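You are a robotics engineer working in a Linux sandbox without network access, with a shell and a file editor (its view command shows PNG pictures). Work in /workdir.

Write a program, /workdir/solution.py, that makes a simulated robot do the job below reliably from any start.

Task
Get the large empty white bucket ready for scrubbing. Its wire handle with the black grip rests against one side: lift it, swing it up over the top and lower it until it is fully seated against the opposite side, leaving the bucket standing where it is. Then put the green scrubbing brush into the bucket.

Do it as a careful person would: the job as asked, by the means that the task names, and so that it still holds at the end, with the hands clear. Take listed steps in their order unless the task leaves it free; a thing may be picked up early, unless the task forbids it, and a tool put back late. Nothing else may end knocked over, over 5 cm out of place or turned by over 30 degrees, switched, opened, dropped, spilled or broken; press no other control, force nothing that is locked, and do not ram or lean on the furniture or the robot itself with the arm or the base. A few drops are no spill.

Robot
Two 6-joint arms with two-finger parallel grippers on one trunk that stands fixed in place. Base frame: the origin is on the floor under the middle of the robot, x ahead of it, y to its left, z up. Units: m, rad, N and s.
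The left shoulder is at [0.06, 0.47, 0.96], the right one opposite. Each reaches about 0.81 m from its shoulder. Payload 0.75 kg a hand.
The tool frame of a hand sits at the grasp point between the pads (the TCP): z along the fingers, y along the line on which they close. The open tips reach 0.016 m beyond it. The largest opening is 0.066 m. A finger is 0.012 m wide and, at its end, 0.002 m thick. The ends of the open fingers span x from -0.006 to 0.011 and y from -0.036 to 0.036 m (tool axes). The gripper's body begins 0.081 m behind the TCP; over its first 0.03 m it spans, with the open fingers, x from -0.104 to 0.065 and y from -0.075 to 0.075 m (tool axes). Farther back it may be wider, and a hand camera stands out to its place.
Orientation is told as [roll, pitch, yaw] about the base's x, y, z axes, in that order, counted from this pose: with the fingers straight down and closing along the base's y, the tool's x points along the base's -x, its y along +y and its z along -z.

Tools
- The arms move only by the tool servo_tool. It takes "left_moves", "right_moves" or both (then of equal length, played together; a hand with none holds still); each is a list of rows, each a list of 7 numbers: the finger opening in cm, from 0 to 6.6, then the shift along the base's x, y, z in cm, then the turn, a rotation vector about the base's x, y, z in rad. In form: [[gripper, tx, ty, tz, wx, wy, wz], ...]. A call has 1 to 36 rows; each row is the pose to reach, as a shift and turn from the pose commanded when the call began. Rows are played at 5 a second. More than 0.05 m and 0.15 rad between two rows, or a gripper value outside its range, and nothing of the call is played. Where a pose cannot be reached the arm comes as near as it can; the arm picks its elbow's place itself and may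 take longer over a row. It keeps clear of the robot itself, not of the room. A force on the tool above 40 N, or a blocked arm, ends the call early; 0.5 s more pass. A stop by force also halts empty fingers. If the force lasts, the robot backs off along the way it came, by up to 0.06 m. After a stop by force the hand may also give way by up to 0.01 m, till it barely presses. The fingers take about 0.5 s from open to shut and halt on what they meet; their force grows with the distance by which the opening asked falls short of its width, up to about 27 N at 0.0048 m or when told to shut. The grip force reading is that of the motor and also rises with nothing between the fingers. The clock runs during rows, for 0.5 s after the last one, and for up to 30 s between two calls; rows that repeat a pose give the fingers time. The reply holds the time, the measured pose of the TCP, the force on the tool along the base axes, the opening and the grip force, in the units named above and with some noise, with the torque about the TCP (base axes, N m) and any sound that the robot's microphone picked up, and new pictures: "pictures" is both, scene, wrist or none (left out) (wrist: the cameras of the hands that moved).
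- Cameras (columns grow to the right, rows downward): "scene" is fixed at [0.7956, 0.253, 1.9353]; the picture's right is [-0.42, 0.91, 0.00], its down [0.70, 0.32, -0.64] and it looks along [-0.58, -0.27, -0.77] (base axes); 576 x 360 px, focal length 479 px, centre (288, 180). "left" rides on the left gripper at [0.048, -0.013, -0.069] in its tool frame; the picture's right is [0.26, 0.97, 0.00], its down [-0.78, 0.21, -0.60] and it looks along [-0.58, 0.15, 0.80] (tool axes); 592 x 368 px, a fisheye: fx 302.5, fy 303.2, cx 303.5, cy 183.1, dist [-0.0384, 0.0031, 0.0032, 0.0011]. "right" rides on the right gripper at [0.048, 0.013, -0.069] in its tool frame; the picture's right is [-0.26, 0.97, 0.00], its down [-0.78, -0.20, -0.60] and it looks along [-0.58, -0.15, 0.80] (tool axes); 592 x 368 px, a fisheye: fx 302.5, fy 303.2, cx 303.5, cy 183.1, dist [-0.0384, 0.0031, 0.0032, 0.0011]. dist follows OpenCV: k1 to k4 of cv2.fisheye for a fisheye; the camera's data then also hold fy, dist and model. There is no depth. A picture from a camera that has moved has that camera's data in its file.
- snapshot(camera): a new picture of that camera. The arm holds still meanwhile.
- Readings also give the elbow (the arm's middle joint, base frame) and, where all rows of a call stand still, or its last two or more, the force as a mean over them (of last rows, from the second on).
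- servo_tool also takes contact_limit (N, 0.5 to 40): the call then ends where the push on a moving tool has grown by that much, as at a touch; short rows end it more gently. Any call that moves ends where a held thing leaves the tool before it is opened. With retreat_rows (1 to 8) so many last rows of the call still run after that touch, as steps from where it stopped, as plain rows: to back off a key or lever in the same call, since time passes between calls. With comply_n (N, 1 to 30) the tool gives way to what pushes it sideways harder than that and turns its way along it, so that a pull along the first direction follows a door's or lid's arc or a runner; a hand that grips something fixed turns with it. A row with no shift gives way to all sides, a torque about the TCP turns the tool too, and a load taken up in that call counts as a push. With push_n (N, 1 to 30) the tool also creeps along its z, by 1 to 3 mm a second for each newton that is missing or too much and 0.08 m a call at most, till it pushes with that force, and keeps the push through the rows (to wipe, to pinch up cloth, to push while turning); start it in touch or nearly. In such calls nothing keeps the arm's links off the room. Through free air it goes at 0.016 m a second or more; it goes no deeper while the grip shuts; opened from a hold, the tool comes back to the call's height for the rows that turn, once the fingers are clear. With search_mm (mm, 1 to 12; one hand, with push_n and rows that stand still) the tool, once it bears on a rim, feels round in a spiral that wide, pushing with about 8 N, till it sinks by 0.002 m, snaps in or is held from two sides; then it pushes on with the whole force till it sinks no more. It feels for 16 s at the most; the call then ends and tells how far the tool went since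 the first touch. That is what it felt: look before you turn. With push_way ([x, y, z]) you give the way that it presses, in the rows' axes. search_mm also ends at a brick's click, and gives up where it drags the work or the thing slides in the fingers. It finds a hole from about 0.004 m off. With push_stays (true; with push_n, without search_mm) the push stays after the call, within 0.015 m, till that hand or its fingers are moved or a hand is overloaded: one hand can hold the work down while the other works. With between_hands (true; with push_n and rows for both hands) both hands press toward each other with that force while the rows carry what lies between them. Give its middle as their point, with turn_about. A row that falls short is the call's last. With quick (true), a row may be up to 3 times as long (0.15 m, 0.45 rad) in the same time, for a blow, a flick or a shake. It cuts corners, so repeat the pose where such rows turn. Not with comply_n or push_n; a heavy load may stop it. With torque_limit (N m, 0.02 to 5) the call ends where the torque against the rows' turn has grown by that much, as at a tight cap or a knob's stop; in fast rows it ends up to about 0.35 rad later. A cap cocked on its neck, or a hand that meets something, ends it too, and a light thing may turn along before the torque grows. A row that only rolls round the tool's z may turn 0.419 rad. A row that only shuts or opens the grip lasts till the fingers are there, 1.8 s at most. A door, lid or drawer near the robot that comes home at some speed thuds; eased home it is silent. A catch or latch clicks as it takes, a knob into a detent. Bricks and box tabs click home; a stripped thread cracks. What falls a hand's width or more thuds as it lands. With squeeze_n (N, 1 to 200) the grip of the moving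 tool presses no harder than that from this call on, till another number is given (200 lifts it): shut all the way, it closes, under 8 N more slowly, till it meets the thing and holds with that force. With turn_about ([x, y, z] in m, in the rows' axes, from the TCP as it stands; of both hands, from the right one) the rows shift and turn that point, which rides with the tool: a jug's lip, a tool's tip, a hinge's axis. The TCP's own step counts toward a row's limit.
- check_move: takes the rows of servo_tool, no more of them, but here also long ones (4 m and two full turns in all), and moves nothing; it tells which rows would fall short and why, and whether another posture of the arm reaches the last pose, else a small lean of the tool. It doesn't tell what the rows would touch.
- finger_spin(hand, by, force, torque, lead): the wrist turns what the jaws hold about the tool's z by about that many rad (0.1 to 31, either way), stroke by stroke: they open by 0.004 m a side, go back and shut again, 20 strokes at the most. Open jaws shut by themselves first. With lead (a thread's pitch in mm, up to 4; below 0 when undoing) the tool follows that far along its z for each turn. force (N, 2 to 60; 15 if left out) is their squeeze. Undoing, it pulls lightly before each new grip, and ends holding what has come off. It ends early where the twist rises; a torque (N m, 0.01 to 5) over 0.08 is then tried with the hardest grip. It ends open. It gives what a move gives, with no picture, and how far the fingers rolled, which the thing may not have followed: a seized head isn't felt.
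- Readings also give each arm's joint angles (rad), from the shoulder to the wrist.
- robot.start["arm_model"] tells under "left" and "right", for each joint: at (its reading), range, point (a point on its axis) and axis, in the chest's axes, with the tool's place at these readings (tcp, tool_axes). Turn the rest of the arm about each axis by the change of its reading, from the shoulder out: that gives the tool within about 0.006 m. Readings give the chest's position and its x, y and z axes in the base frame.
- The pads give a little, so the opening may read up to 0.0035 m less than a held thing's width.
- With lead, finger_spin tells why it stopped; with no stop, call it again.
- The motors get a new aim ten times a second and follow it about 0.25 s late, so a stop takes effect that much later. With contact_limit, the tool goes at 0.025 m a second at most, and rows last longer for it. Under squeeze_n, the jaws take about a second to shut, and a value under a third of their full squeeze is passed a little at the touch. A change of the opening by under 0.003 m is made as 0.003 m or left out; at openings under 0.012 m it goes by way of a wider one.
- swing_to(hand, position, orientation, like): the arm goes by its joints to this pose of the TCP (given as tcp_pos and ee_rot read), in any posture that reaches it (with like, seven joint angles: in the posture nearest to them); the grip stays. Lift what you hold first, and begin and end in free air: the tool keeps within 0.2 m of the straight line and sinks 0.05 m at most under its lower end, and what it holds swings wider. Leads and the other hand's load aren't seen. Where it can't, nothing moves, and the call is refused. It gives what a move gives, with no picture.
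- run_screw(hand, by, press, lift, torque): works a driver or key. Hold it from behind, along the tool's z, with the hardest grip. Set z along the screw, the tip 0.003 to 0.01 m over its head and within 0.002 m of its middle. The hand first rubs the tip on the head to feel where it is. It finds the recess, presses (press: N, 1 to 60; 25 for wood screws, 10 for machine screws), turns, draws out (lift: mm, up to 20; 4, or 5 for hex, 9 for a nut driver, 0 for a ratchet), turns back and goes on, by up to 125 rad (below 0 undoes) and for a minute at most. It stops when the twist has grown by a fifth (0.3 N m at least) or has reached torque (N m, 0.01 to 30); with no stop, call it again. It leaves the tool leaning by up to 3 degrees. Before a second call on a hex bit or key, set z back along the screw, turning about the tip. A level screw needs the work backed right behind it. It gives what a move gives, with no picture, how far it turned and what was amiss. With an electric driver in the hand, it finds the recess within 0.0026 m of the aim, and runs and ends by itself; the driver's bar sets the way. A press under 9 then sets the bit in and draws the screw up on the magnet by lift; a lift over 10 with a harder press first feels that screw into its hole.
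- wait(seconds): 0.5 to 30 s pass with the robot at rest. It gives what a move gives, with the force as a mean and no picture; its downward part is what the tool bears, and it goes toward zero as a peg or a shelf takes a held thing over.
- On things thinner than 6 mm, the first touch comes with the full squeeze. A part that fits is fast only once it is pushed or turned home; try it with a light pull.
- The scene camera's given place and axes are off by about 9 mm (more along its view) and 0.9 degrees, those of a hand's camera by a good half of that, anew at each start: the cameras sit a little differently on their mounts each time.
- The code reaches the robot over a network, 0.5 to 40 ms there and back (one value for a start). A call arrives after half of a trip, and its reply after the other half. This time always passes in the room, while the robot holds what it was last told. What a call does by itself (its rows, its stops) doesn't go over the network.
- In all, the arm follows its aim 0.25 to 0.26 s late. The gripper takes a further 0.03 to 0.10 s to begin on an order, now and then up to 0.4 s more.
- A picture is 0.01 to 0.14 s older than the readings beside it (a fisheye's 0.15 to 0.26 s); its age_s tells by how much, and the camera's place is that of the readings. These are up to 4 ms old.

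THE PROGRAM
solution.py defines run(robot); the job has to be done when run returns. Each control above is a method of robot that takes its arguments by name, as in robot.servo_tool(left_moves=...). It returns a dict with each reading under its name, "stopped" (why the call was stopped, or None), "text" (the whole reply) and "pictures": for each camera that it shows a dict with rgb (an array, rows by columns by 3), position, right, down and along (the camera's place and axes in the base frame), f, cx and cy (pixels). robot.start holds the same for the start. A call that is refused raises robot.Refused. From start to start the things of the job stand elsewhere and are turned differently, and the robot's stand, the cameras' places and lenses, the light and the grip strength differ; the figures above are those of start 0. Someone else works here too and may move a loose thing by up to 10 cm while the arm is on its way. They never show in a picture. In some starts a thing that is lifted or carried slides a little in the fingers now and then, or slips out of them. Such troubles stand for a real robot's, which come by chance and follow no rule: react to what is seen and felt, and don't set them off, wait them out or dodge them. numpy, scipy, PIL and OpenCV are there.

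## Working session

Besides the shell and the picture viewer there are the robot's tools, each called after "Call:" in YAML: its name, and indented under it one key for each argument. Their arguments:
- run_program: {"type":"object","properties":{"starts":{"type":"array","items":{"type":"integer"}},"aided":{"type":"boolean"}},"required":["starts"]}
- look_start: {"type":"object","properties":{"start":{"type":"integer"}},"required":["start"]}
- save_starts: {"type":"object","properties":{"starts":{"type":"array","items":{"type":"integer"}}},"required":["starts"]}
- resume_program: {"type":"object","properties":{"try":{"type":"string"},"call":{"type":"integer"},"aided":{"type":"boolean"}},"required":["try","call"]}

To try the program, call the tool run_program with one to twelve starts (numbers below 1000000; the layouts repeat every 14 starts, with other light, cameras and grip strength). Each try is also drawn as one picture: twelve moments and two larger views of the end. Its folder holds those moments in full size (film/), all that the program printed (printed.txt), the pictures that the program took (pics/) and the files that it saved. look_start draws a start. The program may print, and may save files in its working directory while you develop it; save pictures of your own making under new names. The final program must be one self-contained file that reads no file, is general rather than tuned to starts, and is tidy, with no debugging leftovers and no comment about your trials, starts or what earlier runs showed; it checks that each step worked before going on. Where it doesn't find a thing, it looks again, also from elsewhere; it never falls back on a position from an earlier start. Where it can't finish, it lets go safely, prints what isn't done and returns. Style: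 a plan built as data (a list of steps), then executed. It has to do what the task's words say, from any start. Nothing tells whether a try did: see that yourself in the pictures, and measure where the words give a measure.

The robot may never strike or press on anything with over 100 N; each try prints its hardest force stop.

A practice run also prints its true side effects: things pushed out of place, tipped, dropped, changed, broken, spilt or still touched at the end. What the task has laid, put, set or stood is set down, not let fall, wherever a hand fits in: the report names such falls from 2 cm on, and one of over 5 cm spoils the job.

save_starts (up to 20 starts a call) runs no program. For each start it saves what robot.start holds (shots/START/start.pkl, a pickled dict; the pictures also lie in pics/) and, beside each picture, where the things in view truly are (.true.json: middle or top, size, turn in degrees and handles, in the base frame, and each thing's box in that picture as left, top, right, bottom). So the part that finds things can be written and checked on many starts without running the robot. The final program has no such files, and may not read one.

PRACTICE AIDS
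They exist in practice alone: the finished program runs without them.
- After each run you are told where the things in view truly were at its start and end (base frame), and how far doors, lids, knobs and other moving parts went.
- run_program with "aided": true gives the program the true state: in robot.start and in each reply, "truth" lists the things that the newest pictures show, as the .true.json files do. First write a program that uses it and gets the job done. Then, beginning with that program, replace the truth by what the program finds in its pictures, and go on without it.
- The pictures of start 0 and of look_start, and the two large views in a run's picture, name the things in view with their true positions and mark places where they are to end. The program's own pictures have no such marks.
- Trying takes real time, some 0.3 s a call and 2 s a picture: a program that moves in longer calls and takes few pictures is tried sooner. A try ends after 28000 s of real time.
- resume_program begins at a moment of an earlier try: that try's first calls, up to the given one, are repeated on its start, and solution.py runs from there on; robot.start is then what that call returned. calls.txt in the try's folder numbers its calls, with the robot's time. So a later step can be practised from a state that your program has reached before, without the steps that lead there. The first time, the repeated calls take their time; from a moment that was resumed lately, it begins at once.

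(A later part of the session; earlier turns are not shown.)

```bash
cd /workdir; cat src/c_vision.py src/d_bucket.py
```

```text
# ----------------------------------------------------------------------------
# Cameras and the fitting of outlines
# ----------------------------------------------------------------------------
class Lens:
    """Maps between camera axes and pixels, for a pinhole or a fisheye."""

    def __init__(self, picture):
        self.focal = np.array([picture['f'], picture.get('fy', picture['f'])])
        self.centre = np.array([picture['cx'], picture['cy']])
        self.dist = picture['dist'] if picture.get('model') == 'fisheye' else None

    def _warp(self, angle):
        return angle * np.polyval([*self.dist[::-1], 1], angle * angle)

    def pixels(self, p):
        if self.dist is None:
            return p[..., :2] / np.maximum(p[..., 2:], 1e-6) * self.focal + self.centre
        r = norm(p[..., :2]) + 1e-12
        return p[..., :2] * (self._warp(np.arctan2(r, p[..., 2])) / r)[..., None] * self.focal + self.centre

    def rays(self, pixels):
        m = (pixels - self.centre) / self.focal
        r = norm(m)[..., None]
        angle = np.arctan(r) if self.dist is None else r.copy()
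        for _ in range(0 if self.dist is None else 8):
            angle -= self._warp(angle) - r
        return np.concatenate([unit(m) * np.sin(angle), np.cos(angle)], -1)


def sample(image, pixels):
    flat = pixels.reshape(-1, 2).astype(np.float32)
    grid = np.vstack([flat, np.zeros((-len(flat) % 1024, 2), np.float32)]).reshape(-1, 1024, 2)
    values = cv2.remap(image, grid, None, cv2.INTER_LINEAR, borderMode=cv2.BORDER_REPLICATE)
    return values.reshape(-1, *image.shape[2:])[:len(flat)].reshape(pixels.shape[:-1] + image.shape[2:])


def even_tones(rgb):
    """Smoothed picture in which an edge in the shade counts about as much as one in the light."""
    return cv2.GaussianBlur(np.sqrt(rgb.astype(np.float32) + 8) / 5, (0, 0), 0.7)


def edges_across(image, pixels, normals, reach, polarity):
    """Offsets and strengths of the best edges along each normal (polarity 1: brighter ahead, 0: either way)."""
    s = np.arange(-reach - 1, reach + 1.01, 0.5)
    line = pixels[:, None] + s[:, None] * normals[:, None]
    sideways = (normals[:, ::-1] * [-1, 1])[:, None]
    values = sum(sample(image, line + k * sideways) for k in (-2, -0.7, 0.7, 2)) / 4
    step = values[:, 2:] - values[:, :-2]
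    step = np.where(polarity[:, None] * step.mean(-1) < 0, 0, np.sqrt((step * step).mean(-1)))
    a, b, c = step[:, :-2], step[:, 1:-1], step[:, 2:]
    peaks = np.where((b >= a) & (b > c), b, 0)
    offsets = s[2:-2] + 0.5 * np.clip(0.5 * (a - c) / np.minimum(a - 2 * b + c, -1e-9), -1, 1)
    best = np.argsort(-peaks, 1)[:, :7]
    peaks = np.take_along_axis(peaks, best, 1)
    return np.take_along_axis(offsets, best, 1), np.clip((peaks - 0.006) / (peaks + 0.025), 0, 1)


@dataclass
class Fit:
    x: np.ndarray
    information: np.ndarray
    quality: float = 0.0
    support: float = -np.inf


def guess_steps(step, cov, slope, offsets, strength, weight, sigma, count=300):
    """Draws changes of the parameters by pairing a few points with edges, each in keeping with those before it."""
    rng, chance = np.random.default_rng(0), weight * strength.max(1) + 1e-9
    steps, cov = np.tile(step, (count, 1)), np.tile(cov, (count, 1, 1))
    for i in rng.choice(len(slope), (14, count), p=chance / chance.sum()):
        gain = apply(cov, slope[i])
        variance = (gain * slope[i]).sum(1) + sigma ** 2
        misses = offsets[i] - (steps * slope[i]).sum(1)[:, None]
        odds = strength[i] * np.exp(-0.25 * misses ** 2 / variance[:, None])
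        miss = misses[np.arange(count), (odds / rng.exponential(size=odds.shape)).argmax(1)]
        share = gain * ((odds.max(1) > 0.05) / variance)[:, None]
        steps += share * miss[:, None]
        cov -= share[:, :, None] * gain[:, None]
    return steps


def align(image, blind, outline, project, mean, information, reaches, start=None):
    """Finds the parameters that lay an outline on a picture's edges, given a Gaussian prior.

    outline(x) gives points, the steps between them, polarities and weights; project(x, points) gives pixels.
    """
    x, size = np.array(mean if start is None else start), len(mean)
    for reach in reaches:
        points, tangents, polarity, weight = outline(x)
        pixels = project(x, points)
        seen = (sample(blind, pixels) < 0.5) & (weight > 0)
        if seen.sum() < 12:
            return Fit(mean, information)
        points, tangents, polarity, weight, pixels = (v[seen] for v in (points, tangents, polarity, weight, pixels))
        along = (project(x, points + tangents * 0.01) - pixels) * 100
        normals, weight = unit(along)[:, ::-1] * [1, -1], weight * np.minimum(norm(along) / 4, 1.5)
        offsets, strength = edges_across(image, pixels, normals, reach, polarity)
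        strength *= sample(blind, pixels[:, None] + offsets[..., None] * normals[:, None]) < 0.5
        slope = np.stack([((project(x + e * 1e-5, points) - pixels) * normals).sum(1) * 1e5 for e in np.eye(size)], 1)
        pull = information @ (mean - x)

        def judge(steps, sigma):
            match = strength * np.exp(-0.5 * (((steps @ slope.T)[..., None] - offsets) / sigma) ** 2)
            away = x + steps - mean
            return match.max(-1) @ weight - 0.5 * ((away @ information) * away).sum(1), match

        sigma, steps = max(0.8, reach / 14), np.zeros((1, size))
        if reach > 3:
            guesses = guess_steps(mean - x, np.linalg.inv(information), slope, offsets, strength, weight, sigma)
            steps = np.vstack([steps, guesses[np.argsort(-judge(guesses, 1.5 * sigma)[0])[:24]]])
        for s in sigma * np.array([2.5, 2, 1.5, 1.2, 1, 1, 1]):
            match = judge(steps, s)[1]
            w = match.max(-1) * weight / s ** 2
            hessian = (slope.T * w[:, None]) @ slope + information
            target = offsets[np.arange(len(points)), match.argmax(-1)]
            steps = np.linalg.solve(hessian, ((w * target) @ slope + pull)[..., None])[..., 0]
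        score, match = judge(steps, sigma)
        best = score.argmax()
        x = x + steps[best]
    return Fit(x, hessian[best], match[best].max(-1) @ weight / weight.sum(), score[best] - 0.3 * weight.sum())


# ----------------------------------------------------------------------------
# The hand cameras, placed by the fingertips that they see
# ----------------------------------------------------------------------------
def finger_edges(side, gap):
    """Front and rear corner of a fingertip, and the directions of the edges that run back from them."""
    return (np.array([0.0088, side * (gap / 2 + 0.0022), 0.016]), np.array([-0.001, side * gap / 2, 0.016]),
            np.array([0.207, side * 0.418, -1]), np.array([-0.36, side * 0.1, -1]))


def finger_outline(gap):
    points, tangents = [], []
    for side in (-1, 1):
        front, rear, front_way, rear_way = finger_edges(side, gap)
        points += [front + np.linspace(0.002, 0.022, 12)[:, None] * front_way,
                   rear + np.linspace(0.002, 0.008, 8)[:, None] * X,
                   rear + np.linspace(0.003, 0.035, 12)[:, None] * rear_way]
        tangents += [np.tile(side * front_way, (12, 1)), np.tile(side * X, (8, 1)), np.tile(-side * rear_way, (12, 1))]
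    return np.vstack(points), 0.0013 * np.vstack(tangents), np.ones(64), np.ones(64)


def nominal_mount(hand):
    side = np.sign(SHOULDER[hand][1])
    axes = frame([-0.577, 0.153 * side, 0.802], np.cross([-0.577, 0.153 * side, 0.802], [0.256 * side, 0.967, 0]))
    return np.array([0.048, -0.013 * side, -0.069]), axes


def shifted(pose, change):
    return pose[0] + change[:3], from_rotvec(change[3:]) @ pose[1]


def find_mount(hand, picture, gap):
    """Position and axes of a hand's camera in the tool frame."""
    lens, mount = Lens(picture), nominal_mount(hand)
    information = np.diag([0, 0, 0, 1, 1, 1]) / 0.005 ** 2
    information[:3, :3] = mount[1] @ np.diag(np.array([0.0032, 0.0032, 0.008]) ** -2) @ mount[1].T

    def project(x, points):
        position, axes = shifted(mount, x)
        return lens.pixels((points - position) @ axes)

    fit = align(even_tones(picture['rgb']), np.zeros(picture['rgb'].shape[:2], np.float32),
                lambda x: finger_outline(gap), project, np.zeros(6), information, (36, 16, 6, 3))
    return shifted(mount, fit.x), fit.quality


def blind_spots(lens, shape, mount=None, gap=None):
    """1 at the picture's border and, for a hand's camera, where the fingers are in the way."""
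    blind = np.zeros(shape, np.uint8)
    if mount is not None:
        back = np.linspace(0, 0.075, 10)[:, None]
        for side in (-1, 1):
            front, rear, front_way, rear_way = finger_edges(side, gap)
            edge = np.vstack([front + back[::-1] * front_way, rear + back * rear_way])
            edge = lens.pixels((edge - mount[0]) @ mount[1])
            far = shape[1] / 2 + side * 600
            corners = np.vstack([edge, [[edge[-1, 0], 600], [far, 600], [far, edge[0, 1]]]])
            cv2.fillPoly(blind, [corners.round().astype(np.int32)], 1)
        blind[norm(np.indices(shape)[::-1].transpose(1, 2, 0) - lens.centre) > 300] = 1
        blind = cv2.dilate(blind, np.ones((9, 9), np.uint8))
    blind[:2] = blind[-2:] = blind[:, :2] = blind[:, -2:] = 1
    return blind.astype(np.float32)


# ----------------------------------------------------------------------------
# The bucket, in its own frame: origin under its middle, x toward the side
# where the grip rests at first (the spout is opposite), y along the hinge
# ----------------------------------------------------------------------------
HINGE_HEIGHT, WIRE_RADIUS, WIRE_THICKNESS = 0.245, 0.1466, 0.0018
GRIP_RADIUS, GRIP_HALF_LENGTH, GRIP_THICKNESS, GRIP_END = 0.146, 0.042, 0.0103, 0.0086
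BEAD_RADIUS, BEAD_HEIGHT, BEAD_SIZE = 0.1375, 0.2618, np.array([0.0027, 0.0027, 0.0035])
LIP_RADIUS, LIP_HEIGHT = 0.139, 0.2534
SPOUT_DEPTH, SPOUT_WIDTH = 0.0102, 0.4425
RESTING, SEATED = -0.052, np.pi + 0.052


def handle_axes(angle):
    """Directions from the hinge to the grip, and in which the grip moves as the handle's angle grows."""
    c, s = np.cos(angle), np.sin(angle)
    return np.stack([c, 0 * c, s], -1), np.stack([-s, 0 * c, c], -1)


def in_sight(points, eye, inset):
    """Whether the line from each point to the eye misses the bucket's body, taken as a solid."""
    way = eye - points
    steps = np.minimum(np.geomspace(0.004, 0.32, 28), norm(way)[:, None])
    p = points[:, None] + unit(way)[:, None] * steps[..., None]
    z = p[..., 2]
    radius = np.where(z > LIP_HEIGHT, RIM_RADIUS, FOOT_RADIUS + WALL_SLOPE * z)
    return ~((norm(p[..., :2]) < radius - inset) & (z > 0) & (z < BUCKET_HEIGHT - inset)).any(1)


def wall_sides(eye):
    """Outward directions (..., 2, 3) at which the wall turns away from an eye, and whether it does at all."""
    spread = np.arccos(np.clip((FOOT_RADIUS + WALL_SLOPE * eye[..., 2]) / norm(eye[..., :2]), -1, 1))
    azimuth = np.arctan2(eye[..., 1], eye[..., 0])[..., None] + spread[..., None] * [-1, 1]
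    return turn(2, azimuth)[..., 0], spread > 0.2


def body_outline(eye):
    """Parts of the body's outline as seen from an eye: points, steps to the next point, and weights."""
    def spout(a):
        return SPOUT_DEPTH * np.clip(1 - abs(wrap(a - np.pi)) / SPOUT_WIDTH, 0, 1) ** 1.22

    azimuth, pitch = np.linspace(-np.pi, np.pi, 120, endpoint=False, retstep=True)
    out = turn(2, azimuth)[..., 0]
    around = np.cross(Z, out) * pitch * BEAD_RADIUS
    along = around + out * (spout(azimuth + pitch / 2) - spout(azimuth - pitch / 2))[:, None]
    bead = out * (BEAD_RADIUS + spout(azimuth))[:, None] + BEAD_HEIGHT * Z
    skin = BEAD_SIZE * unit(BEAD_SIZE * np.cross(along, eye - bead))
    lip = out * (LIP_RADIUS + spout(azimuth))[:, None] + LIP_HEIGHT * Z
    foot = out[::2] * FOOT_RADIUS + 0.002 * Z
    near = out @ eye > RIM_RADIUS
    steep = eye[2] - BEAD_HEIGHT > 2 * (out @ eye - RIM_RADIUS)
    parts = [(bead - skin, along, 1.0 * near),
             (bead + skin, along, np.where(near, 0.7 * steep, in_sight(bead + skin, eye, 0.003))),
             (lip, along, 0.7 * (near & ~steep)),
             (foot, 1.5 * around[::2], 0.7 * in_sight(foot, eye, 0.001))]
    sides, seen = wall_sides(eye)
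    for side in sides:
        way = side * WALL_SLOPE + Z
        parts.append((side * FOOT_RADIUS + np.arange(0.015, 0.225, 0.01)[:, None] * way, 0.01 * way, 1.0 * seen))
    return parts


def handle_outline(eye):
    """Parts of the outline of the handle at angle 0, about its hinge."""
    middle = X * GRIP_RADIUS
    across = unit(np.cross(eye - middle, Y))
    toward = np.cross(Y, across)
    along, arc = np.linspace(-0.9, 0.9, 14)[:, None], np.linspace(-1.2, 1.2, 8)[:, None]
    parts = []
    for side in (-1, 1):
        thickness = GRIP_THICKNESS + (GRIP_END - GRIP_THICKNESS) * along ** 2
        parts.append((middle + along * GRIP_HALF_LENGTH * Y + side * thickness * across, 0.006 * Y, 1.5))
        end = middle + side * GRIP_HALF_LENGTH * Y
        bulge = -toward * np.sign((eye - end) @ Y * side) * np.sign((eye - end) @ toward)
        parts.append((end + GRIP_END * (np.sin(arc) * across + np.cos(arc) * bulge),
                      0.003 * (np.cos(arc) * across - np.sin(arc) * bulge), 2.0))
        wire = turn(2, side * np.linspace(0.36, 1.4, 24))[..., 0] * WIRE_RADIUS
        way = np.cross(Z, unit(wire)) * 0.0066
        parts += [(wire + k * WIRE_THICKNESS * unit(np.cross(way, eye - wire)), way, 0.6) for k in (-1, 1)]
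    return parts


def bucket_outline(eye, angle, handle_weight=1.0):
    """Outline for align; a fourth coordinate of 1 marks points that are given about the handle's hinge."""
    raised = turn(1, -angle)
    parts = [(p, t, w, 0) for p, t, w in body_outline(eye)]
    parts += [(p, t, w * handle_weight * in_sight(p @ raised.T + HINGE_HEIGHT * Z, eye, 0), 1)
              for p, t, w in handle_outline((eye - HINGE_HEIGHT * Z) @ raised)]
    points = np.vstack([np.c_[p, np.full(len(p), mark)] for p, _, _, mark in parts])
    steps = np.vstack([np.c_[t + 0 * p, np.zeros(len(p))] for p, t, _, _ in parts])
    return points, steps, np.zeros(len(points)), np.concatenate([w + 0 * p[:, 0] for p, _, w, _ in parts])


def posed(points, angle):
    """Points of bucket_outline in the bucket's frame."""
    return np.where(points[:, 3:] > 0, points[:, :3] @ turn(1, angle) + HINGE_HEIGHT * Z, points[:, :3])


def bucket_candidates(view, errors, count=6):
    """Places on the bench, best first, at which a bucket's rim and sides would lie on the picture's edges."""
    grid = np.stack(np.meshgrid(np.arange(0.22, 0.72, 0.006), np.arange(-0.4, 0.4, 0.006), TABLE), -1).reshape(-1, 3)
    out = turn(2, np.linspace(0, 2 * np.pi, 40, endpoint=False))[..., 0]
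    sides = np.repeat(wall_sides(view.pose(errors)[0] - grid)[0], 7, axis=1)
    ways = sides * WALL_SLOPE + Z
    points = grid[:, None] + np.hstack([out * RIM_RADIUS + BEAD_HEIGHT * Z + 0 * grid[:, None],
                                        sides * FOOT_RADIUS + ways * np.tile(np.linspace(0.03, 0.2, 7), 2)[:, None]])
    pixels = view.pixels(errors, points)
    along = unit(view.pixels(errors, points + 1e-3 * np.hstack([np.cross(Z, out) + 0 * grid[:, None], ways])) - pixels)
    blur = max(1.5, 0.005 * view.lens.focal[0] / norm(view.pose(errors)[0] - [0.45, 0, 1.1]))
    smooth = cv2.GaussianBlur(view.tones.mean(2), (0, 0), blur)
    slope = sample(np.dstack(np.gradient(smooth)[::-1]) * (1 - view.blind[..., None]) * blur, pixels)
    across = abs(slope[..., 0] * along[..., 1] - slope[..., 1] * along[..., 0])
    score = (across / (norm(slope) + 1e-9)) ** 6 * across / (across + 0.03)
    score = score.sum(1)
    found = []
    for _ in range(count):
        found.append(grid[score.argmax(), :2])
        score[norm(grid[:, :2] - found[-1]) < 0.025] = 0
    return found


# ----------------------------------------------------------------------------
# What is known: one Gaussian over the errors of the joints and the scene
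# camera, the bucket's place and turn, and the handle's angle
# ----------------------------------------------------------------------------
ERRORS = {'left': np.arange(0, 6), 'right': np.arange(6, 12), 'scene': np.arange(12, 18)}
PLACE, HEADING, HANDLE = np.arange(18, 20), 20, 21
JOINT_ERROR = np.array([0.016, 0.02, 0.02, 0.04, 0.045, 0.04])


class View:
    """A picture, and its camera's pose as a function of that camera's errors."""

    def __init__(self, picture, arm=None, mount=None):
        self.rgb, self.lens = picture['rgb'], Lens(picture)
        self.name = arm.hand if arm else 'scene'
        self.q, self.mount = arm and arm.read_q, mount
        self.given = np.array(picture['position']), frame(picture['along'], picture['down'])
        self.tones = even_tones(self.rgb)
        self.green, self.is_green = greenness(self.rgb)
        self.blind = blind_spots(self.lens, self.rgb.shape[:2], mount, arm and arm.opening)

    def pose(self, errors):
        if self.name == 'scene':
            return shifted(self.given, errors)
        tcp, axes = forward(self.name, self.q + errors)[:2]
        return tcp + axes @ self.mount[0], axes @ self.mount[1]

    def pixels(self, errors, points):
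        position, axes = self.pose(errors)
        return self.lens.pixels((points - position) @ axes)


class Belief:
    def __init__(self):
        self.mean = np.zeros(22)
        self.mean[HANDLE] = RESTING
        self.cov = np.diag(np.r_[JOINT_ERROR, JOINT_ERROR, [0.007] * 3, [0.01] * 3, 0.03, 0.03, 0.2, 0.005] ** 2)
        self.last_q = {}
        self.quality, self.support = 0.0, -np.inf

    @property
    def centre(self):
        return self.mean[PLACE]

    def to_world(self, points, axes=np.eye(3)):
        """Carries points and axes from the bucket's frame to the base frame."""
        heading = turn(2, self.mean[HEADING])
        return points @ heading.T + np.r_[self.centre, TABLE], heading @ axes

    def loosen(self, index, sigma):
        self.cov[index, index] += np.square(sigma)

    def supposing(self, index, mean, sigma):
        """A copy in which some values are set anew."""
        new = copy.deepcopy(self)
        new.mean[index] = mean
        new.cov[index] = new.cov[:, index] = 0
        new.loosen(index, sigma)
        return new

    def note(self, view):
        """Lets the joints' errors drift with the way that the arm has come since its last picture."""
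        if view.name != 'scene':
            way = norm(view.q - self.last_q.get(view.name, view.q))
            self.last_q[view.name] = view.q
            self.loosen(ERRORS[view.name], JOINT_ERROR * min(0.05 + 0.25 * way, 0.55))

    def seeing(self, view, reaches=(24, 12, 6, 3), handle_weight=1.0, start=None):
        """A copy that has taken in the bucket's outline in a picture."""
        index = np.r_[ERRORS[view.name], PLACE, HEADING, HANDLE]

        def outline(x):
            eye = (view.pose(x[:6])[0] - [x[6], x[7], TABLE]) @ turn(2, x[8])
            return bucket_outline(eye, x[9], handle_weight)

        def project(x, points):
            return view.pixels(x[:6], posed(points, x[9]) @ turn(2, x[8]).T + [x[6], x[7], TABLE])

        before = self.cov[np.ix_(index, index)]
        prior = np.linalg.inv(before)
        fit = align(view.tones, view.blind, outline, project, self.mean[index], prior, reaches,
                    (start or self).mean[index])
        gain = self.cov[:, index] @ prior
        new = copy.deepcopy(self)
        new.mean += gain @ (fit.x - self.mean[index])
        new.cov += gain @ (np.linalg.inv(prior + (fit.information - prior) / 6) - before) @ gain.T
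        new.quality, new.support = fit.quality, fit.support
        return new


def best(beliefs):
    return max(beliefs, key=lambda belief: belief.support)


def locate_bucket(belief, view):
    """Searches a picture for the bucket's body anywhere on the bench."""
    return best(belief.supposing(PLACE, place, 0.02).seeing(view, (12, 6, 3), handle_weight=0)
                for place in bucket_candidates(view, belief.mean[ERRORS[view.name]]))


def orient_bucket(belief, view, centred):
    """Tries the handle all round a body that has been found; gives the best belief and its lead over the rest."""
    tries = [centred.supposing(HEADING, heading, 0.15).seeing(view, (10, 4))
             for heading in np.arange(0, 2 * np.pi, 0.2)]
    heading = best(tries).mean[HEADING]
    rival = best(t for t in tries if abs(wrap(t.mean[HEADING] - heading)) > 0.25)
    fresh = belief.supposing(PLACE, centred.centre, 0.02).supposing(HEADING, heading, 0.05)
    return fresh.seeing(view, (6, 3), start=best(tries)), best(tries).support - rival.support


def recover_handle(body, view):
    """Tries the handle at all the angles at which it can stay, on a bucket whose turn is about known."""
    tries = []
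    for (angle, loose), swerve in itertools.product(((RESTING, 0.01), (SEATED, 0.01), (1.4, 0.12), (1.75, 0.12)),
                                                    np.arange(-2, 3) * 0.2):
        guess = body.supposing(HEADING, body.mean[HEADING] + swerve, 0.15).supposing(HANDLE, angle, loose)
        tries.append(guess.seeing(view, (10, 4)))
        tries[-1].support -= 20 * np.sin(angle)  # a raised wire is easily mistaken for the rim
    found = best(tries)
    rival = best(t for t in tries if abs(t.mean[HANDLE] - found.mean[HANDLE]) > 0.8)
    return found, found.support - rival.support
```

```bash
cd /workdir; cat src/e_swing.py src/f_brush.py src/g_carry.py src/z_run.py
```

```text
# ----------------------------------------------------------------------------
# Swinging the handle: the wire lies on one finger while the hand rolls with it
# ----------------------------------------------------------------------------
PASSING_RIM, WELL_IN, NARROW = 0.1438, 0.135, 0.016
OVER_RIM, CLEAR_OF_RIM = 0.031, 0.048
AFAR, BESIDE, UNDER = (-0.06, 0.055), (0.008, 0.016), (0.008, 0.0)  # fingertip below the wire, and out from it
WAY_OUT = (UNDER, (0.008, 0.025), (-0.02, 0.04))


@dataclass
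class Swing:
    """Which hand takes which half of the wire, at what place (rad from the grip), and the fingers' slant toward
    the hinge at first and at last."""
    hand: str
    side: int
    flip: int
    place: float
    first_slant: float
    last_slant: float

    def angle_at(self, height, far):
        """Handle angle at which the wire is so high above the hinge where the finger bears it."""
        angle = np.arcsin(height / (WIRE_RADIUS * np.cos(self.place)))
        return np.pi - angle if far else angle

    def pose(self, angle, below=0.0, out=0.0, deeper=0.0):
        """TCP, tool axes (bucket's frame) and finger opening that bear the handle at these angles.

        Only the very fingertip fits between rim and wire. Over the top the fingers close round the wire, and on the
        way down they dip, so that the wire slides to their tip without dragging the bucket along.
        """
        angle = np.asarray(angle, float)
        slant = self.first_slant + (self.last_slant - self.first_slant) * np.interp(angle, [0.5, 2.3], [0, 1])
        outward, onward = handle_axes(angle)

        def toward(azimuth):
            return np.cos(azimuth)[..., None] * outward + np.sin(azimuth)[..., None] * self.side * Y

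        height = WIRE_RADIUS * np.cos(self.place) * np.sin(angle)
        radius = (np.interp(height, [OVER_RIM, CLEAR_OF_RIM], [PASSING_RIM - deeper, WELL_IN])
                  + 0.005 * abs(np.sin(slant)) + out)
        gap = np.interp(angle, [0.8, 1.3, 2.05, 2.45], [OPEN, NARROW, NARROW, OPEN])
        behind = np.clip((np.pi / 2 - angle) / 0.2, -1, 1)[..., None]
        under = behind * (WIRE_THICKNESS + np.asarray(below)[..., None])
        tip = HINGE_HEIGHT * Z + radius[..., None] * toward(self.place) - under * onward
        dip = np.interp(angle, [2.0, 2.6], [0, 0.36])[..., None] * np.cross(onward, toward(self.place))
        dipped = Rotation.from_rotvec(dip.reshape(-1, 3)).as_matrix().reshape(dip.shape + (3,))
        axes = dipped @ frame(-toward(self.place + slant), -self.side * onward)
        finger = FINGERTIP + behind * self.side * gap[..., None] / 2 * Y
        return tip - apply(axes, finger), axes, gap


def choose_swing(belief, hands):
    """The way to swing the handle that keeps best inside an arm's limits and nearest to square on the wire."""
    slants = (-0.45, -0.3, -0.15, 0, 0.15, 0.3, 0.45, 0.6, 0.8, 1.0)
    shapes = np.array(list(itertools.product((0.5, 0.6, 0.7, 0.8, 0.9, 1.05), slants, slants)))
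    awkward = 2 / np.cos(shapes[:, 0]) + (0.5 * abs(shapes[:, 1:]) + 0.5 * shapes[:, 1:] ** 2).sum(1)
    angles = np.pad(np.linspace(belief.mean[HANDLE], SEATED, 18), (2, len(WAY_OUT)), 'edge')
    below, out = np.vstack([AFAR, BESIDE, np.zeros((18, 2)), WAY_OUT]).T
    options = []
    for hand, side, flip in itertools.product(hands, (-1, 1), (-1, 1)):
        tcp, axes, _ = Swing(hand, side, flip, *shapes.T[..., None]).pose(angles, below, out)
        q, room = inverse(hand, *belief.to_world(tcp, axes), flip)
        fits = (room.min(1) > 0.03) & (abs(np.diff(q, axis=1)).max((1, 2)) < 0.7)
        q, room = q[fits], room[fits].min(1)
        slack = UPPER_ARM + FOREARM - norm(forward(hand, q)[3] - SHOULDER[hand]).max(1)
        centres, radii = arm_spheres(hand, q, hand_spheres(hand, OPEN)[:12])
        clear = (np.minimum(room_distance(centres), bucket_distance(centres, belief.centre)) - radii).min((1, 2))
        score = (4 * np.minimum(room, 0.25) + 40 * np.minimum(clear, 0.025) + 50 * np.minimum(slack, 0.03)
                 - awkward[fits] + 0.1 * flip)
        options += [(score[i], Swing(hand, side, flip, *shapes[fits][i])) for i in np.flatnonzero(clear > 0.008)]
    if not options:
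        raise Trouble('neither arm can follow the handle all the way')
    return max(options, key=lambda option: option[0])[1]


# ----------------------------------------------------------------------------
# The brush, in its own frame: origin in the middle of its bar, x toward its
# nose, z away from its bristles. A pose is a pair of a position and axes.
# ----------------------------------------------------------------------------
BAR_HEIGHT, BAR_WIDTH, BAR_THICKNESS = 0.0745, 0.027, 0.0194
BRUSH_MIDDLE = np.array([0.0086, 0.0, -0.033])
BRUSH_PLAN = np.array([(x, side * half_width, 0) for side in (-1, 1) for x, half_width in (
    (-0.0819, 0.0151), (-0.0786, 0.0211), (-0.0721, 0.0239), (0.0405, 0.0315), (0.0568, 0.0266), (0.0812, 0.0059))])
BRUSH_BACK = np.vstack([BRUSH_PLAN * scale + [BRUSH_MIDDLE[0], 0, z] for scale, z in (
    ((0.954, 0.873, 0), -0.0523), (1, -0.049), (1, -0.0419), ((0.954, 0.873, 0), -0.0386))])
BRISTLES = BRUSH_PLAN * [0.92, 0.85, 0] + [BRUSH_MIDDLE[0], 0, -BAR_HEIGHT]
RESTING_WAYS = ((0.0, BAR_HEIGHT, 0.06), (1.75, 0.02, 0.25), (-1.75, 0.02, 0.25))  # roll, bar's height, roll's spread


def arch_pieces():
    """The arched handle as convex sets of points: for each end a post and a bend, and the bar between them."""
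    around = np.linspace(0, 2 * np.pi, 12, endpoint=False)[:, None]
    section = np.sin(around) * Y * BAR_WIDTH / 2 + np.cos(around) * Z * BAR_THICKNESS / 2
    pieces, bar = [], []
    for end, foot in ((-1, -0.0549), (1, 0.068)):
        bend = [(section + 0.0195 * Z) @ turn(1, end * a).T + [end * 0.0395, 0, -0.0195] for a in np.radians([0, 30, 60, 90])]
        pieces += [np.vstack(bend), np.vstack([bend[-1], section @ turn(1, np.pi / 2).T + [foot, 0, -0.0419]])]
        bar += bend[:2]
    return pieces + [np.vstack(bar)]


GREEN_PIECES = [BRUSH_BACK] + arch_pieces()
BRUSH_CORNERS = np.vstack([BRISTLES, BRUSH_BACK[24:36], list(itertools.product((-0.06, 0.06), (-0.012, 0.012), [0.004]))])
BRUSH_SPHERES = np.array([[x, 0, -0.05, 0.034] for x in (-0.047, -0.012, 0.023, 0.058)]
                         + [[x, 0, -0.006, 0.018] for x in (-0.05, -0.017, 0.017, 0.05)])


def chained(outer, inner):
    return outer[0] + apply(outer[1], inner[0]), outer[1] @ inner[1]


def inverted(pose):
    back = np.swapaxes(pose[1], -1, -2)
    return -apply(back, pose[0]), back


def brush_spheres(pose):
    return np.c_[pose[0] + BRUSH_SPHERES[:, :3] @ pose[1].T, BRUSH_SPHERES[:, 3]]


def greenness(rgb):
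    """How much green stands out, raised where a green thing lies in the shade; and where a thing is plainly green."""
    red, green, blue = np.moveaxis(cv2.GaussianBlur(rgb.astype(np.float32), (0, 0), 0.7), -1, 0)
    excess, is_green = (green - (red + blue) / 2) / 70, green - np.maximum(red, blue) > 0.08 * (green + 15)
    share, total = (cv2.GaussianBlur(np.float32(part * is_green), (0, 0), 8) for part in (1, excess / 0.45))
    return (excess * np.clip((share + 0.05) / (total + 0.05), 1, 4))[..., None], is_green


def brush_outline(eye):
    """Outline of the green parts for align: each piece's silhouette, less what lies within another's."""
    facing = frame(BRUSH_MIDDLE - eye, np.array([0.3, 0.9, 0.1]))

    def flat(p):
        p = (p - eye) @ facing
        return p[:, :2] / np.maximum(p[:, 2:], 1e-3)

    hulls = [p[cv2.convexHull(flat(p).astype(np.float32), returnPoints=False)[:, 0]] for p in GREEN_PIECES]
    points, steps = [], []
    for hull in hulls:
        sides = np.roll(hull, -1, 0) - hull
        count = (norm(sides) / 0.004).astype(int) + 1
        steps.append(np.repeat(sides / count[:, None], count, 0))
        points.append(hull[0] + np.cumsum(steps[-1], 0) - steps[-1] / 2)
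    owner = np.repeat(np.arange(len(hulls)), [len(p) for p in points])
    points, free = np.vstack(points), np.ones(len(owner), bool)
    for index, corners in enumerate(map(flat, hulls)):
        side, to = unit(np.roll(corners, -1, 0) - corners), flat(points)[:, None] - corners
        free &= (side[:, 0] * to[..., 1] - side[:, 1] * to[..., 0] < -0.001).any(1) | (owner == index)
    return points, np.vstack(steps), -np.ones(len(points)), 1.0 * free


@dataclass
class Sighting:
    pose: tuple
    quality: float
    support: float


def fit_brush(view, camera, pose, spread, reaches):
    """Lays the brush on a picture's green, from a pose that is known to a spread (6: shifts, turns in its own axes)."""
    def outline(x):
        position, axes = chained(pose, (x[:3], from_rotvec(x[3:])))
        return brush_outline((camera[0] - position) @ axes)

    def project(x, points):
        position, axes = chained(pose, (x[:3], from_rotvec(x[3:])))
        return view.lens.pixels((points @ axes.T + position - camera[0]) @ camera[1])

    fit = align(view.green, view.blind, outline, project, np.zeros(6),
                np.diag(np.array(spread, float) ** -2), reaches)
    return Sighting(chained(pose, (fit.x[:3], from_rotvec(fit.x[3:]))), fit.quality, fit.support)


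def green_places(view, camera):
    """Places on the bench, likeliest first, at which a picture shows a green patch of about the brush's size."""
    _, _, boxes, middles = cv2.connectedComponentsWithStats((view.is_green & (view.blind < 0.5)).astype(np.uint8))
    rays = view.lens.rays(middles[1:]) @ camera[1].T
    distances = (TABLE + 0.04 - camera[0][2]) / np.minimum(rays[:, 2], -0.05)
    places, areas = camera[0] + distances[:, None] * rays, boxes[1:, 4] * (distances / view.lens.focal[0]) ** 2
    likely = (areas > 0.001) & (areas < 0.025) & (abs(places[:, :2] - [0.4, 0]) < [0.4, 0.8]).all(1)
    return list(places[likely][np.argsort(abs(areas[likely] - 0.009))][:3])


def locate_brush(view, camera):
    """Searches a picture for the brush on the bench, standing or on its side; None if it isn't there."""
    found = []
    for place, (roll, height, loose), yaw in itertools.product(
            green_places(view, camera), RESTING_WAYS, np.arange(12) * np.pi / 6):
        axes = turn(2, yaw) @ turn(0, roll)
        position = np.r_[(place - axes @ BRUSH_MIDDLE)[:2], TABLE + height]
        reach = int(0.025 * view.lens.focal[0] / norm(place - camera[0])) + 2
        spread = np.r_[[0.015] * 3, loose, 0.06 + 0.2 * abs(axes[2, 1:])]
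        found.append(fit_brush(view, camera, (position, axes), spread, (reach, 10, 5, 3)))
    found = [sighting for sighting in found if sighting.quality > 0.45]
    return best(found) if found else None


def locate_held_brush(view, held):
    """The brush's pose in the hand whose picture this is; it may have slid or swung round between the pads."""
    found = []
    for swung in (0, -0.3, 0.3, -0.6, 0.6, -0.9, 0.9):
        pose = chained((0 * X, turn(1, swung)), held)
        found.append(fit_brush(view, view.mount, pose, [0.005] * 3 + [0.12] * 3, (50, 25, 12, 6, 3)))
        found[-1].support -= 10 * abs(swung)
    return best(found)


# ----------------------------------------------------------------------------
# Getting the brush to the bucket's floor. A grasp is the tool's pose in the
# brush's frame; the hand that picks it up may have to pass it to the other.
# ----------------------------------------------------------------------------
BUCKET_FLOOR = TABLE - 0.002  # a little under the true floor, so that the brush surely bears on it
AJAR, STAND_OFF = 0.046, 0.10
OFFSETS, TILTS = np.arange(-0.11, 0.081, 0.007), np.arange(-0.3, 1.3, 0.045)


@dataclass
class Grasp:
    hand: str
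    pose: tuple
    gap: float
    cost: float = 0.0

    def tool(self, brush, back=0.0):
        """The tool's pose so far back on its way in, on which it nods to keep the brush before its camera."""
        nod, eye = turn(1, 3.2 * np.asarray(back)), nominal_mount(self.hand)[0]
        return chained(chained(brush, self.pose), (eye - nod @ eye - np.multiply.outer(back, Z), nod))

    def spheres(self, back=0.0):
        hand, (tcp, axes) = hand_spheres(self.hand, self.gap), self.tool((np.zeros(3), np.eye(3)), back)
        return hand[:, :3] @ axes.T + tcp, hand[:, 3]


def all_grasps(hand, rolls):
    """Grasps near either end of the bar, from above or from a side, with the fingers leaning toward its middle."""
    for roll, end, tilt, facing in itertools.product(rolls, (-1, 1), np.radians([0, 15, 30, 45, 58]), (-1, 1)):
        axes = turn(0, roll) @ frame([-end * np.sin(tilt), 0, -np.cos(tilt)], facing * Y)
        position = end * 0.028 * X - axes @ [0.003, 0, 0.005 if roll else -0.003]
        yield Grasp(hand, (position, axes), 0.036 if roll else 0.056, 0.3 * tilt)


def shortfall(value, least, ample):
    """A cost that is 0 from an ample value on, 1 at the least value that will do, and infinite below that."""
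    return np.where(value < least, np.inf, (np.maximum(ample - value, 0) / (ample - least)) ** 2)


def reach_cost(grasp, brush, centre, margin):
    """Cost of coming up to the brush (at any number of poses) for this grasp."""
    back = np.array([0, STAND_OFF / 2, STAND_OFF]).reshape((3,) + (1,) * (brush[0].ndim - 1))
    q, room = inverse(grasp.hand, *grasp.tool(brush, back), 1)
    cost = np.array(shortfall(room.min(0), 0.1, 0.45) + shortfall(-abs(np.diff(q, axis=0)).max((0, -1)), -0.8, -0.35))
    usable = np.isfinite(cost)
    centres, radii = arm_spheres(grasp.hand, q[:, usable], hand_spheres(grasp.hand, grasp.gap)[:12])
    clear = (np.minimum(room_distance(centres), bucket_distance(centres, centre)) - radii).min((0, -1))
    cost[usable] += shortfall(clear, margin, margin + 0.04)
    return cost


def poses_in_bucket(hand, held, centre, facing, heights, offsets=OFFSETS[:, None], tilts=TILTS):
    """Tool poses in the plane through shoulder and bucket, with the held brush's lowest point at these heights."""
    away = unit(np.r_[centre - SHOULDER[hand][:2], 0])
    sideways = facing * np.cross(Z, away)
    axes = frame(np.sin(tilts)[:, None] * away - np.cos(tilts)[:, None] * Z, sideways)
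    corners = (held[0] + BRUSH_CORNERS @ held[1].T) @ np.swapaxes(axes, 1, 2)
    tcp = (np.r_[centre, BUCKET_FLOOR] + offsets[..., None] * away - (corners[0] @ sideways).mean() * 0.7 * sideways
           + (heights - corners[..., 2].min(1))[..., None] * Z)
    return tcp, np.broadcast_to(axes, tcp.shape + (3,)), tcp[..., None, :] + corners


def cost_in_bucket(hand, centre, tcp, axes, corners):
    q, room = inverse(hand, tcp, axes, 1)
    cost = shortfall(room, 0.03, 0.2) + shortfall(bucket_distance(corners, centre, hollow=True).min(-1), 0.003, 0.016)
    usable = np.isfinite(cost)
    centres, radii = arm_spheres(hand, q[usable], hand_spheres(hand, AJAR))
    cost[usable] += 1.5 * shortfall((bucket_distance(centres, centre, hollow=True) - radii).min(-1), 0.006, 0.025)
    return cost


def release_costs(hand, held, centre, facing, heights):
    """Cost of letting go at each height, offset and tilt, mostly by how far the brush's middle would sink."""
    tcp, axes, corners = poses_in_bucket(hand, held, centre, facing, heights[:, None, None])
    sinks = (tcp + axes @ (held[0] + held[1] @ BRUSH_MIDDLE))[..., 2] - BUCKET_FLOOR - 0.04
    cost = cost_in_bucket(hand, centre, tcp, axes, corners)
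    return cost + 6 * shortfall(-sinks, -0.045, 0.0) + 50 * heights[:, None, None], cost


def plan_descent(hand, held, centre):
    """Cost and tool poses of the best way from above the rim to where the brush is let go."""
    heights, ways = np.arange(0, BUCKET_HEIGHT + 0.045, 0.008), []
    for facing in (-1, 1):
        if not np.isfinite(release_costs(hand, held, centre, facing, heights[:5])[0]).any():
            continue
        ending, passing = release_costs(hand, held, centre, facing, heights)
        total = 0.1 * passing
        for level in range(len(heights) - 2, -1, -1):
            total[level] += minimum_filter(total[level + 1], 3, mode='nearest')
        cells = [np.unravel_index((total + ending).argmin(), total.shape)]
        cost, grid = (total + ending).min(), np.indices(total.shape[1:])
        for level in range(cells[0][0] + 1, len(heights)):
            apart = abs(grid - np.reshape(cells[-1][1:], (2, 1, 1)))
            choice = np.where(apart.max(0) > 1, np.inf, total[level] + 1e-3 * apart.sum(0))
            cells.append((level, *np.unravel_index(choice.argmin(), choice.shape)))
        level, offset, tilt = np.array(cells[::-1]).T
        offset, tilt = (np.r_[uniform_filter1d(v, 3)[:-1], v[-1]] for v in (OFFSETS[offset], TILTS[tilt]))
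        ways.append((cost, poses_in_bucket(hand, held, centre, facing, heights[level], offset, tilt)[:2]))
    return min(ways, key=lambda way: way[0], default=(np.inf, None))


def hands_apart(giver, taker):
    """Least distance between two hands at the brush, as either comes or goes."""
    pairs = [(giver.spheres(a), taker.spheres(b)) for a, b in ((0, 0), (0.03, 0), (0.07, 0), (0, 0.03), (0, 0.07))]
    return min((sphere_distance(first[0], *second) - first[1]).min() for first, second in pairs)


def plan_meeting(giver, taker, centre):
    """Cost and pose of the brush at which two hands can both hold it, low and above the bench if they can."""
    places = np.array(list(itertools.product(np.arange(0.3, 0.5, 0.045), np.arange(-0.15, 0.3, 0.05),
                                             np.arange(1.0, 1.4, 0.06))))
    places = places[bucket_distance(places, centre) > 0.1]
    yaw, roll, pitch = np.array(list(itertools.product(np.arange(16) * np.pi / 8, np.arange(-4, 5) * 0.4, (-0.4, 0, 0.4)))).T
    axes = turn(2, yaw) @ turn(1, pitch) @ turn(0, roll)
    cost = 3 * (places[:, 2:] - 1) + 8 * np.maximum(0.4 - places[:, :1], 0) + 0.3 * (1 - axes[:, 2, 2])
    for grasp in (giver, taker):
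        wrists = places[:, None] + axes @ (grasp.pose[0] - HAND * grasp.pose[1][:, 2])
        cost[norm(wrists - SHOULDER[grasp.hand]) > UPPER_ARM + FOREARM] = np.inf
    for grasp in (giver, taker):
        i, j = np.nonzero(np.isfinite(cost))
        cost[i, j] += reach_cost(grasp, (places[i], axes[j]), centre, 0.025)
    i, j = np.nonzero(np.isfinite(cost))
    first, second = (arm_spheres(grasp.hand, inverse(grasp.hand, *grasp.tool((places[i], axes[j])), 1)[0], np.zeros((0, 4)))[0]
                     for grasp in (giver, taker))
    cost[i, j] += shortfall(norm(first[:, None] - second[:, :, None]).min((1, 2)), 0.12, 0.18)
    i, j = np.unravel_index(cost.argmin(), cost.shape)
    return cost[i, j], (places[i], axes[j])


def placing_grasps(centre):
    """Grasps of either hand from which it can set the brush down in the bucket, with what that costs."""
    grasps = [grasp for hand in OTHER for grasp in all_grasps(hand, [0])]
    for grasp in grasps:
        grasp.cost = plan_descent(grasp.hand, inverted(grasp.pose), centre)[0]
    return [grasp for grasp in grasps if np.isfinite(grasp.cost)]


def plan_passing(givers, takers, centre):
    """The cheapest way from one of some grasps to one of others: cost, both grasps and the pose at which they meet."""
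    pairs = [(giver.cost + taker.cost + 1.5 + shortfall(hands_apart(giver, taker), 0.008, 0.02), giver, taker)
             for giver in givers for taker in takers if giver.hand != taker.hand]
    ways = [(np.inf, None, None, None)]
    for cost, giver, taker in sorted(pairs, key=lambda pair: pair[0])[:30]:
        if cost + 1 < min(way[0] for way in ways):
            extra, meeting = plan_meeting(giver, taker, centre)
            ways.append((cost + extra, giver, taker, meeting))
    return min(ways, key=lambda way: way[0])


def choose_pick(brush, centre, takers):
    """The grasp with which to take the brush off the bench, judged by the whole way to the bucket's floor."""
    rolls = [0] if brush[1][2, 2] > 0.7 else [-np.sign(brush[1][2, 1]) * np.pi / 2]
    grasps = [grasp for hand in OTHER for grasp in all_grasps(hand, rolls)]
    for grasp in grasps:
        grasp.cost += reach_cost(grasp, brush, centre, 0.008)
    grasps = [grasp for grasp in grasps if np.isfinite(grasp.cost)]
    ways = [(grasp.cost + plan_descent(grasp.hand, inverted(grasp.pose), centre)[0], grasp) for grasp in grasps]
    cost, grasp = min(ways + [plan_passing(grasps, takers, centre)[:2]], key=lambda way: way[0])
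    if not np.isfinite(cost):
        raise Trouble('there is no way to take the brush from where it lies to the floor of the bucket')
    return grasp


def plan_laying_aside(grasp, centre):
    """A pose at which a hand can leave the brush on the free part of the bench."""
    options = [((x, y, TABLE + height), turn(2, yaw) @ turn(0, roll))
               for x in np.arange(0.35, 0.52, 0.04) for y in np.arange(0.05, 0.36, 0.04)
               for yaw in np.arange(16) * np.pi / 8 for roll, height, _ in RESTING_WAYS
               if norm(centre - (x, y)) > 0.22]
    places, axes = map(np.array, zip(*options))
    cost = reach_cost(grasp, (places, axes), centre, 0.008) + 5 * abs(places[:, 0] - 0.42) + (1 - axes[:, 2, 2])
    if not np.isfinite(cost.min()):
        raise Trouble('there is no free place on the bench within reach')
    return places[cost.argmin()], axes[cost.argmin()]


# ----------------------------------------------------------------------------
# The plan, and carrying it out
# ----------------------------------------------------------------------------
@dataclass
class Step:
    what: str
    action: Callable
    retry_from: str = None
    unless: Callable = None


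PLAN = [
    Step('get the arms ready', Job.get_ready),
    Step('find the bucket', Job.find_bucket),
    Step('reach for the handle', Job.reach_for_wire, 'find the bucket', Job.handle_is_down),
    Step('lift the handle', Job.lift_handle, 'find the bucket', Job.handle_is_down),
    Step('swing the handle over the top', Job.swing_over, 'find the bucket', Job.handle_is_down),
    Step('lower the handle till it is seated', Job.lower_handle, 'find the bucket', Job.handle_is_down),
    Step('see the handle seated', Job.check_handle, 'find the bucket', Job.brush_is_taken),
    Step('find the brush', Job.find_brush, None, Job.brush_is_taken),
    Step('pick up the brush', Job.pick_up_brush, 'find the brush', Job.brush_is_taken),
    Step('get the brush into the better hand', Job.pass_brush, 'find the brush', Job.brush_is_in),
    Step('bring the brush over the bucket', Job.bring_over_bucket, 'find the bucket', Job.brush_is_in),
    Step('set the brush down in the bucket', Job.set_down_brush, 'find the bucket', Job.brush_is_in),
    Step('see the brush in the bucket', Job.check_brush, 'find the brush', Job.brush_is_in),
    Step('take the hands clear', Job.clear_hands),
]
TRIES_PER_STEP = 5


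def attempt(job, what, action):
    """Runs an action of the job; if it fails, prints why and gives False."""
    try:
        action(job)
        return True
    except (Trouble, job.robot.Refused) as trouble:
        print(f'Could not {what}: {trouble}.')
        return False


def run(robot):
    job, names, failures = Job(robot), [step.what for step in PLAN], Counter()
    index = 0
    while index < len(PLAN):
        step = PLAN[index]
        if (step.unless and step.unless(job)) or attempt(job, step.what, step.action):
            index += 1
            continue
        failures[step.what] += 1
        attempt(job, 'back off', Job.back_off)
        if failures[step.what] == TRIES_PER_STEP:
            if job.holder:
                attempt(job, 'lay the brush aside', Job.lay_brush_aside)
            attempt(job, 'take the hands clear', Job.clear_hands)
            print('Not done: ' + '; '.join(names[index:]) + '.')
            return
        index = names.index(step.retry_from or step.what)
    print('Done: the handle is seated on the other side and the brush is in the bucket.')
```

```bash
cd /workdir; cat dev/wrap.py dev/tail.py dev/lg.sh dev/ed.py; ls dev; ls runs | tail -30
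```

```text
LOG=[]; LAST={}
class Spy:
    def __init__(s,robot): s._r=robot; s.start=robot.start; s.Refused=robot.Refused; LAST['r']=robot.start
    def __getattr__(s,k):
        def f(**kw):
            r=getattr(s._r,k)(**kw); LAST['r']=r; LAST['t']=r.get('time',LAST.get('t'))
            if r.get('stopped') or 'out of reach' in r['text']: print('   !!',k,r['stopped'],[l for l in r['text'].split('\n') if 'reach' in l][:2])
            return r
        return f
def tr():
    r=LAST['r']
    if 'truth' not in r: return ''
    hd,bk=truth(r,'bucket handle'),truth(r,'bucket')
    return (' | psi %.2f'%np.radians(90-hd['now']) if hd else '')+(' %s %.0f t%d'%(bk['centre'][:2],(bk['yaw']-90)%360,bk['tilt']) if bk else '')
_pic=Job.picture
def picture(s,name):
    v=_pic(s,name); LAST['v']=v; LOG.append((dumpview(v),copy.deepcopy(vars(s.belief)),LAST['r'].get('truth'),LAST.get('step'))); return v
Job.picture=picture
_seeing=Belief.seeing
def tipr(s,hand):
    B=s.belief; A=s.arms[hand]; p,R=A.pose; T=np.array([p+R@[xx,y*A.opening/2,.016] for y in (1,-1) for xx in(-.001,.004,.0088)])-[*B.centre,TABLE]; T=T[np.argsort(T[:,2])][:3]
    return 'r %.1f z %.1f'%(norm(T-HINGE_HEIGHT*Z).min()*1000,T[1,2]*1000)
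def report(s,tag,pre=''):
    v=LAST['v']; B=s.belief; cv2.imwrite('fit%02d.jpg'%(len(LOG)-1),overlay(v,B,'        '+tag)); tips=''
    if v.name!='scene':
        tips=pre+' > '+tipr(s,v.name)
    print('%2d %-7s q %.2f'%(len(LOG)-1,tag,B.quality),v.name[0],(B.mean[ERRORS[v.name]]*1000).round(),tips,'psi %.2f'%B.mean[HANDLE],B.centre,'%.0f'%(np.degrees(B.mean[HEADING])%360),tr())
_look=Job.look_at_bucket
def look(s,*a,**k):
    pre=tipr(s,a[0])
    try: _look(s,*a,**k)
    except Trouble: report(s,'UNSEEN'); raise
    report(s,'look',pre)
Job.look_at_bucket=look
_or=orient_bucket
def orient_bucket(*a):
    b,lead=_or(*a); print('   orient q %.2f lead %.0f'%(b.quality,lead)); return b,lead
def savelog(): pickle.dump(LOG,open('log.pkl','wb'))
def trb():
    r=LAST['r']
    if 'truth' not in r: return ''
    b=truth(r,'scrubbing brush')
    return ' | brush %s yaw %.0f tilt %d low %.3f'%(b['centre'],b['yaw'],b['tilt'],b['foot_top_z'][0]) if b else ''
_fb=fit_brush
def fit_brush(view,cam,pose,spread,reaches):
    S=_fb(view,cam,pose,spread,reaches)
    if len(reaches)==5:
        held=cam is view.mount; d=chained(inverted(pose),S.pose); J=LAST['J']; A=J.arms[view.name]
        cv2.imwrite('fit%02d.jpg'%(len(LOG)-1),boverlay(view,cam,S.pose,'        '+('held' if held else 'brush')))
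        W=chained(A.pose,S.pose) if held else S.pose
        print('%2d %-7s q %.2f'%(len(LOG)-1,'held' if held else 'brush',S.quality),view.name[0],'d',(d[0]*1000).round(),rpy(d[1]),'at',W[0]+W[1]@BRUSH_MIDDLE,rpy(W[1]),'gap %.4f'%A.opening,trb())
    return S
_lb=locate_brush
def locate_brush(view,cam):
    S=_lb(view,cam); cv2.imwrite('fit%02d.jpg'%(len(LOG)-1),boverlay(view,cam,S and S.pose,'        locate'))
    print('%2d locate '%(len(LOG)-1),S and ('q %.2f'%S.quality,S.pose[0]+S.pose[1]@BRUSH_MIDDLE,rpy(S.pose[1])),trb()); return S
def desc(g):
    z=g.pose[1][:,2]; end=np.sign(g.pose[0][0]); return '%s end%+d t%.0f cam-%s'%(g.hand[0],end,np.degrees(np.arcsin(abs(z[0]))),'out' if g.pose[1][0,0]*end>0 else 'in')
_tb=Job.take_brush
def take_brush(s,g): print('   take',desc(g)); _tb(s,g)
Job.take_brush=take_brush

_init=Job.__init__
def init(s,robot): _init(s,Spy(robot)); LAST['J']=s
Job.__init__=init
_fbk=Job.find_bucket
def fbk(s): _fbk(s); report(s,'found')
Job.find_bucket=fbk
_rh=recover_handle
def recover_handle(*a):
    b,lead=_rh(*a); print('   recover q %.2f lead %.0f psi %.2f'%(b.quality,lead,b.mean[HANDLE])); return b,lead
_cs=choose_swing
def choose_swing(b,h):
    w=_cs(b,h); print('   swing',w.hand,w.side,w.flip,w.place,w.first_slant,w.last_slant,[round(float(m[1]),2) for m in LAST['J'].mounts.values()]); return w
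import sys,io
_attempt=attempt
def attempt(job,what,action):
    LAST['step']=what; print('==',what,LAST.get('t')); return _attempt(job,what,action)
_run=run
def run(robot):
    out=sys.stdout; sys.stdout=buf=io.StringIO()
    try: _run(robot)
    finally:
        sys.stdout=out; savelog(); open('log.txt','w').write(buf.getvalue())
        for l in buf.getvalue().split('\n'):
            if any(k in l for k in ('Could','Done','Not done','!!','take l','take r','swing l','swing r')): print(l[:150])
#!/bin/bash
# compact log
awk '{k=$1" "$2; if ($2=="brush" && k==p) {if ($4>q) {b=$0;q=$4}} else {if (b!="") print b; b=$0; q=$4}; p=k} END{print b}' /workdir/runs/$1/log.txt | sed -e 's/  */ /g' -e 's/\[ /[/g' -e 's/\. / /g' -e 's/\.\]/]/g' -e 's/array//g' | cut -c1-175
def rep(f,old,new):
    s=open(f).read(); assert s.count(old)==1,(f,old,s.count(old)); open(f,'w').write(s.replace(old,new))
def between(f,a,b,new):
    s=open(f).read(); i=s.index(a); j=s.index(b,i); open(f,'w').write(s[:i]+new+s[j:])
ba.pkl
ba.py
ba2.py
bench1.py
bench2.py
brushfit.py
brushfit2.py
c.png
c1.png
c_new.py
cam0.py
crop.py
e1.py
e2.py
e3.py
e4.py
e5.py
e6.py
e7.py
e8.py
e9.py
ed.py
edge0.py
fing.py
fit0.py
hdr.py
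held.py
kin0.py
lg.sh
lib0.py
m_left_0.png
m_left_1.png
m_right_0.png
m_right_1.png
m_scene_0.png
m_scene_1.png
mk.sh
mont.py
plan14.py
sheet.py
sol_024.py
sw0.py
sw14.py
swingonly.py
t.py
tail.py
util.py
wrap.py
zoom.py
026_start13
026_start2
026_start3
026_start7
026_start9
027_start100
027_start101
027_start102
027_start103
027_start104
027_start105
027_start106
027_start107
027_start108
027_start109
027_start110
027_start111
028_start103
028_start104
028_start110
029_start104
029_start107
029_start108
029_start14
029_start15
029_start18
029_start19
029_start2
029_start25
029_start27
```

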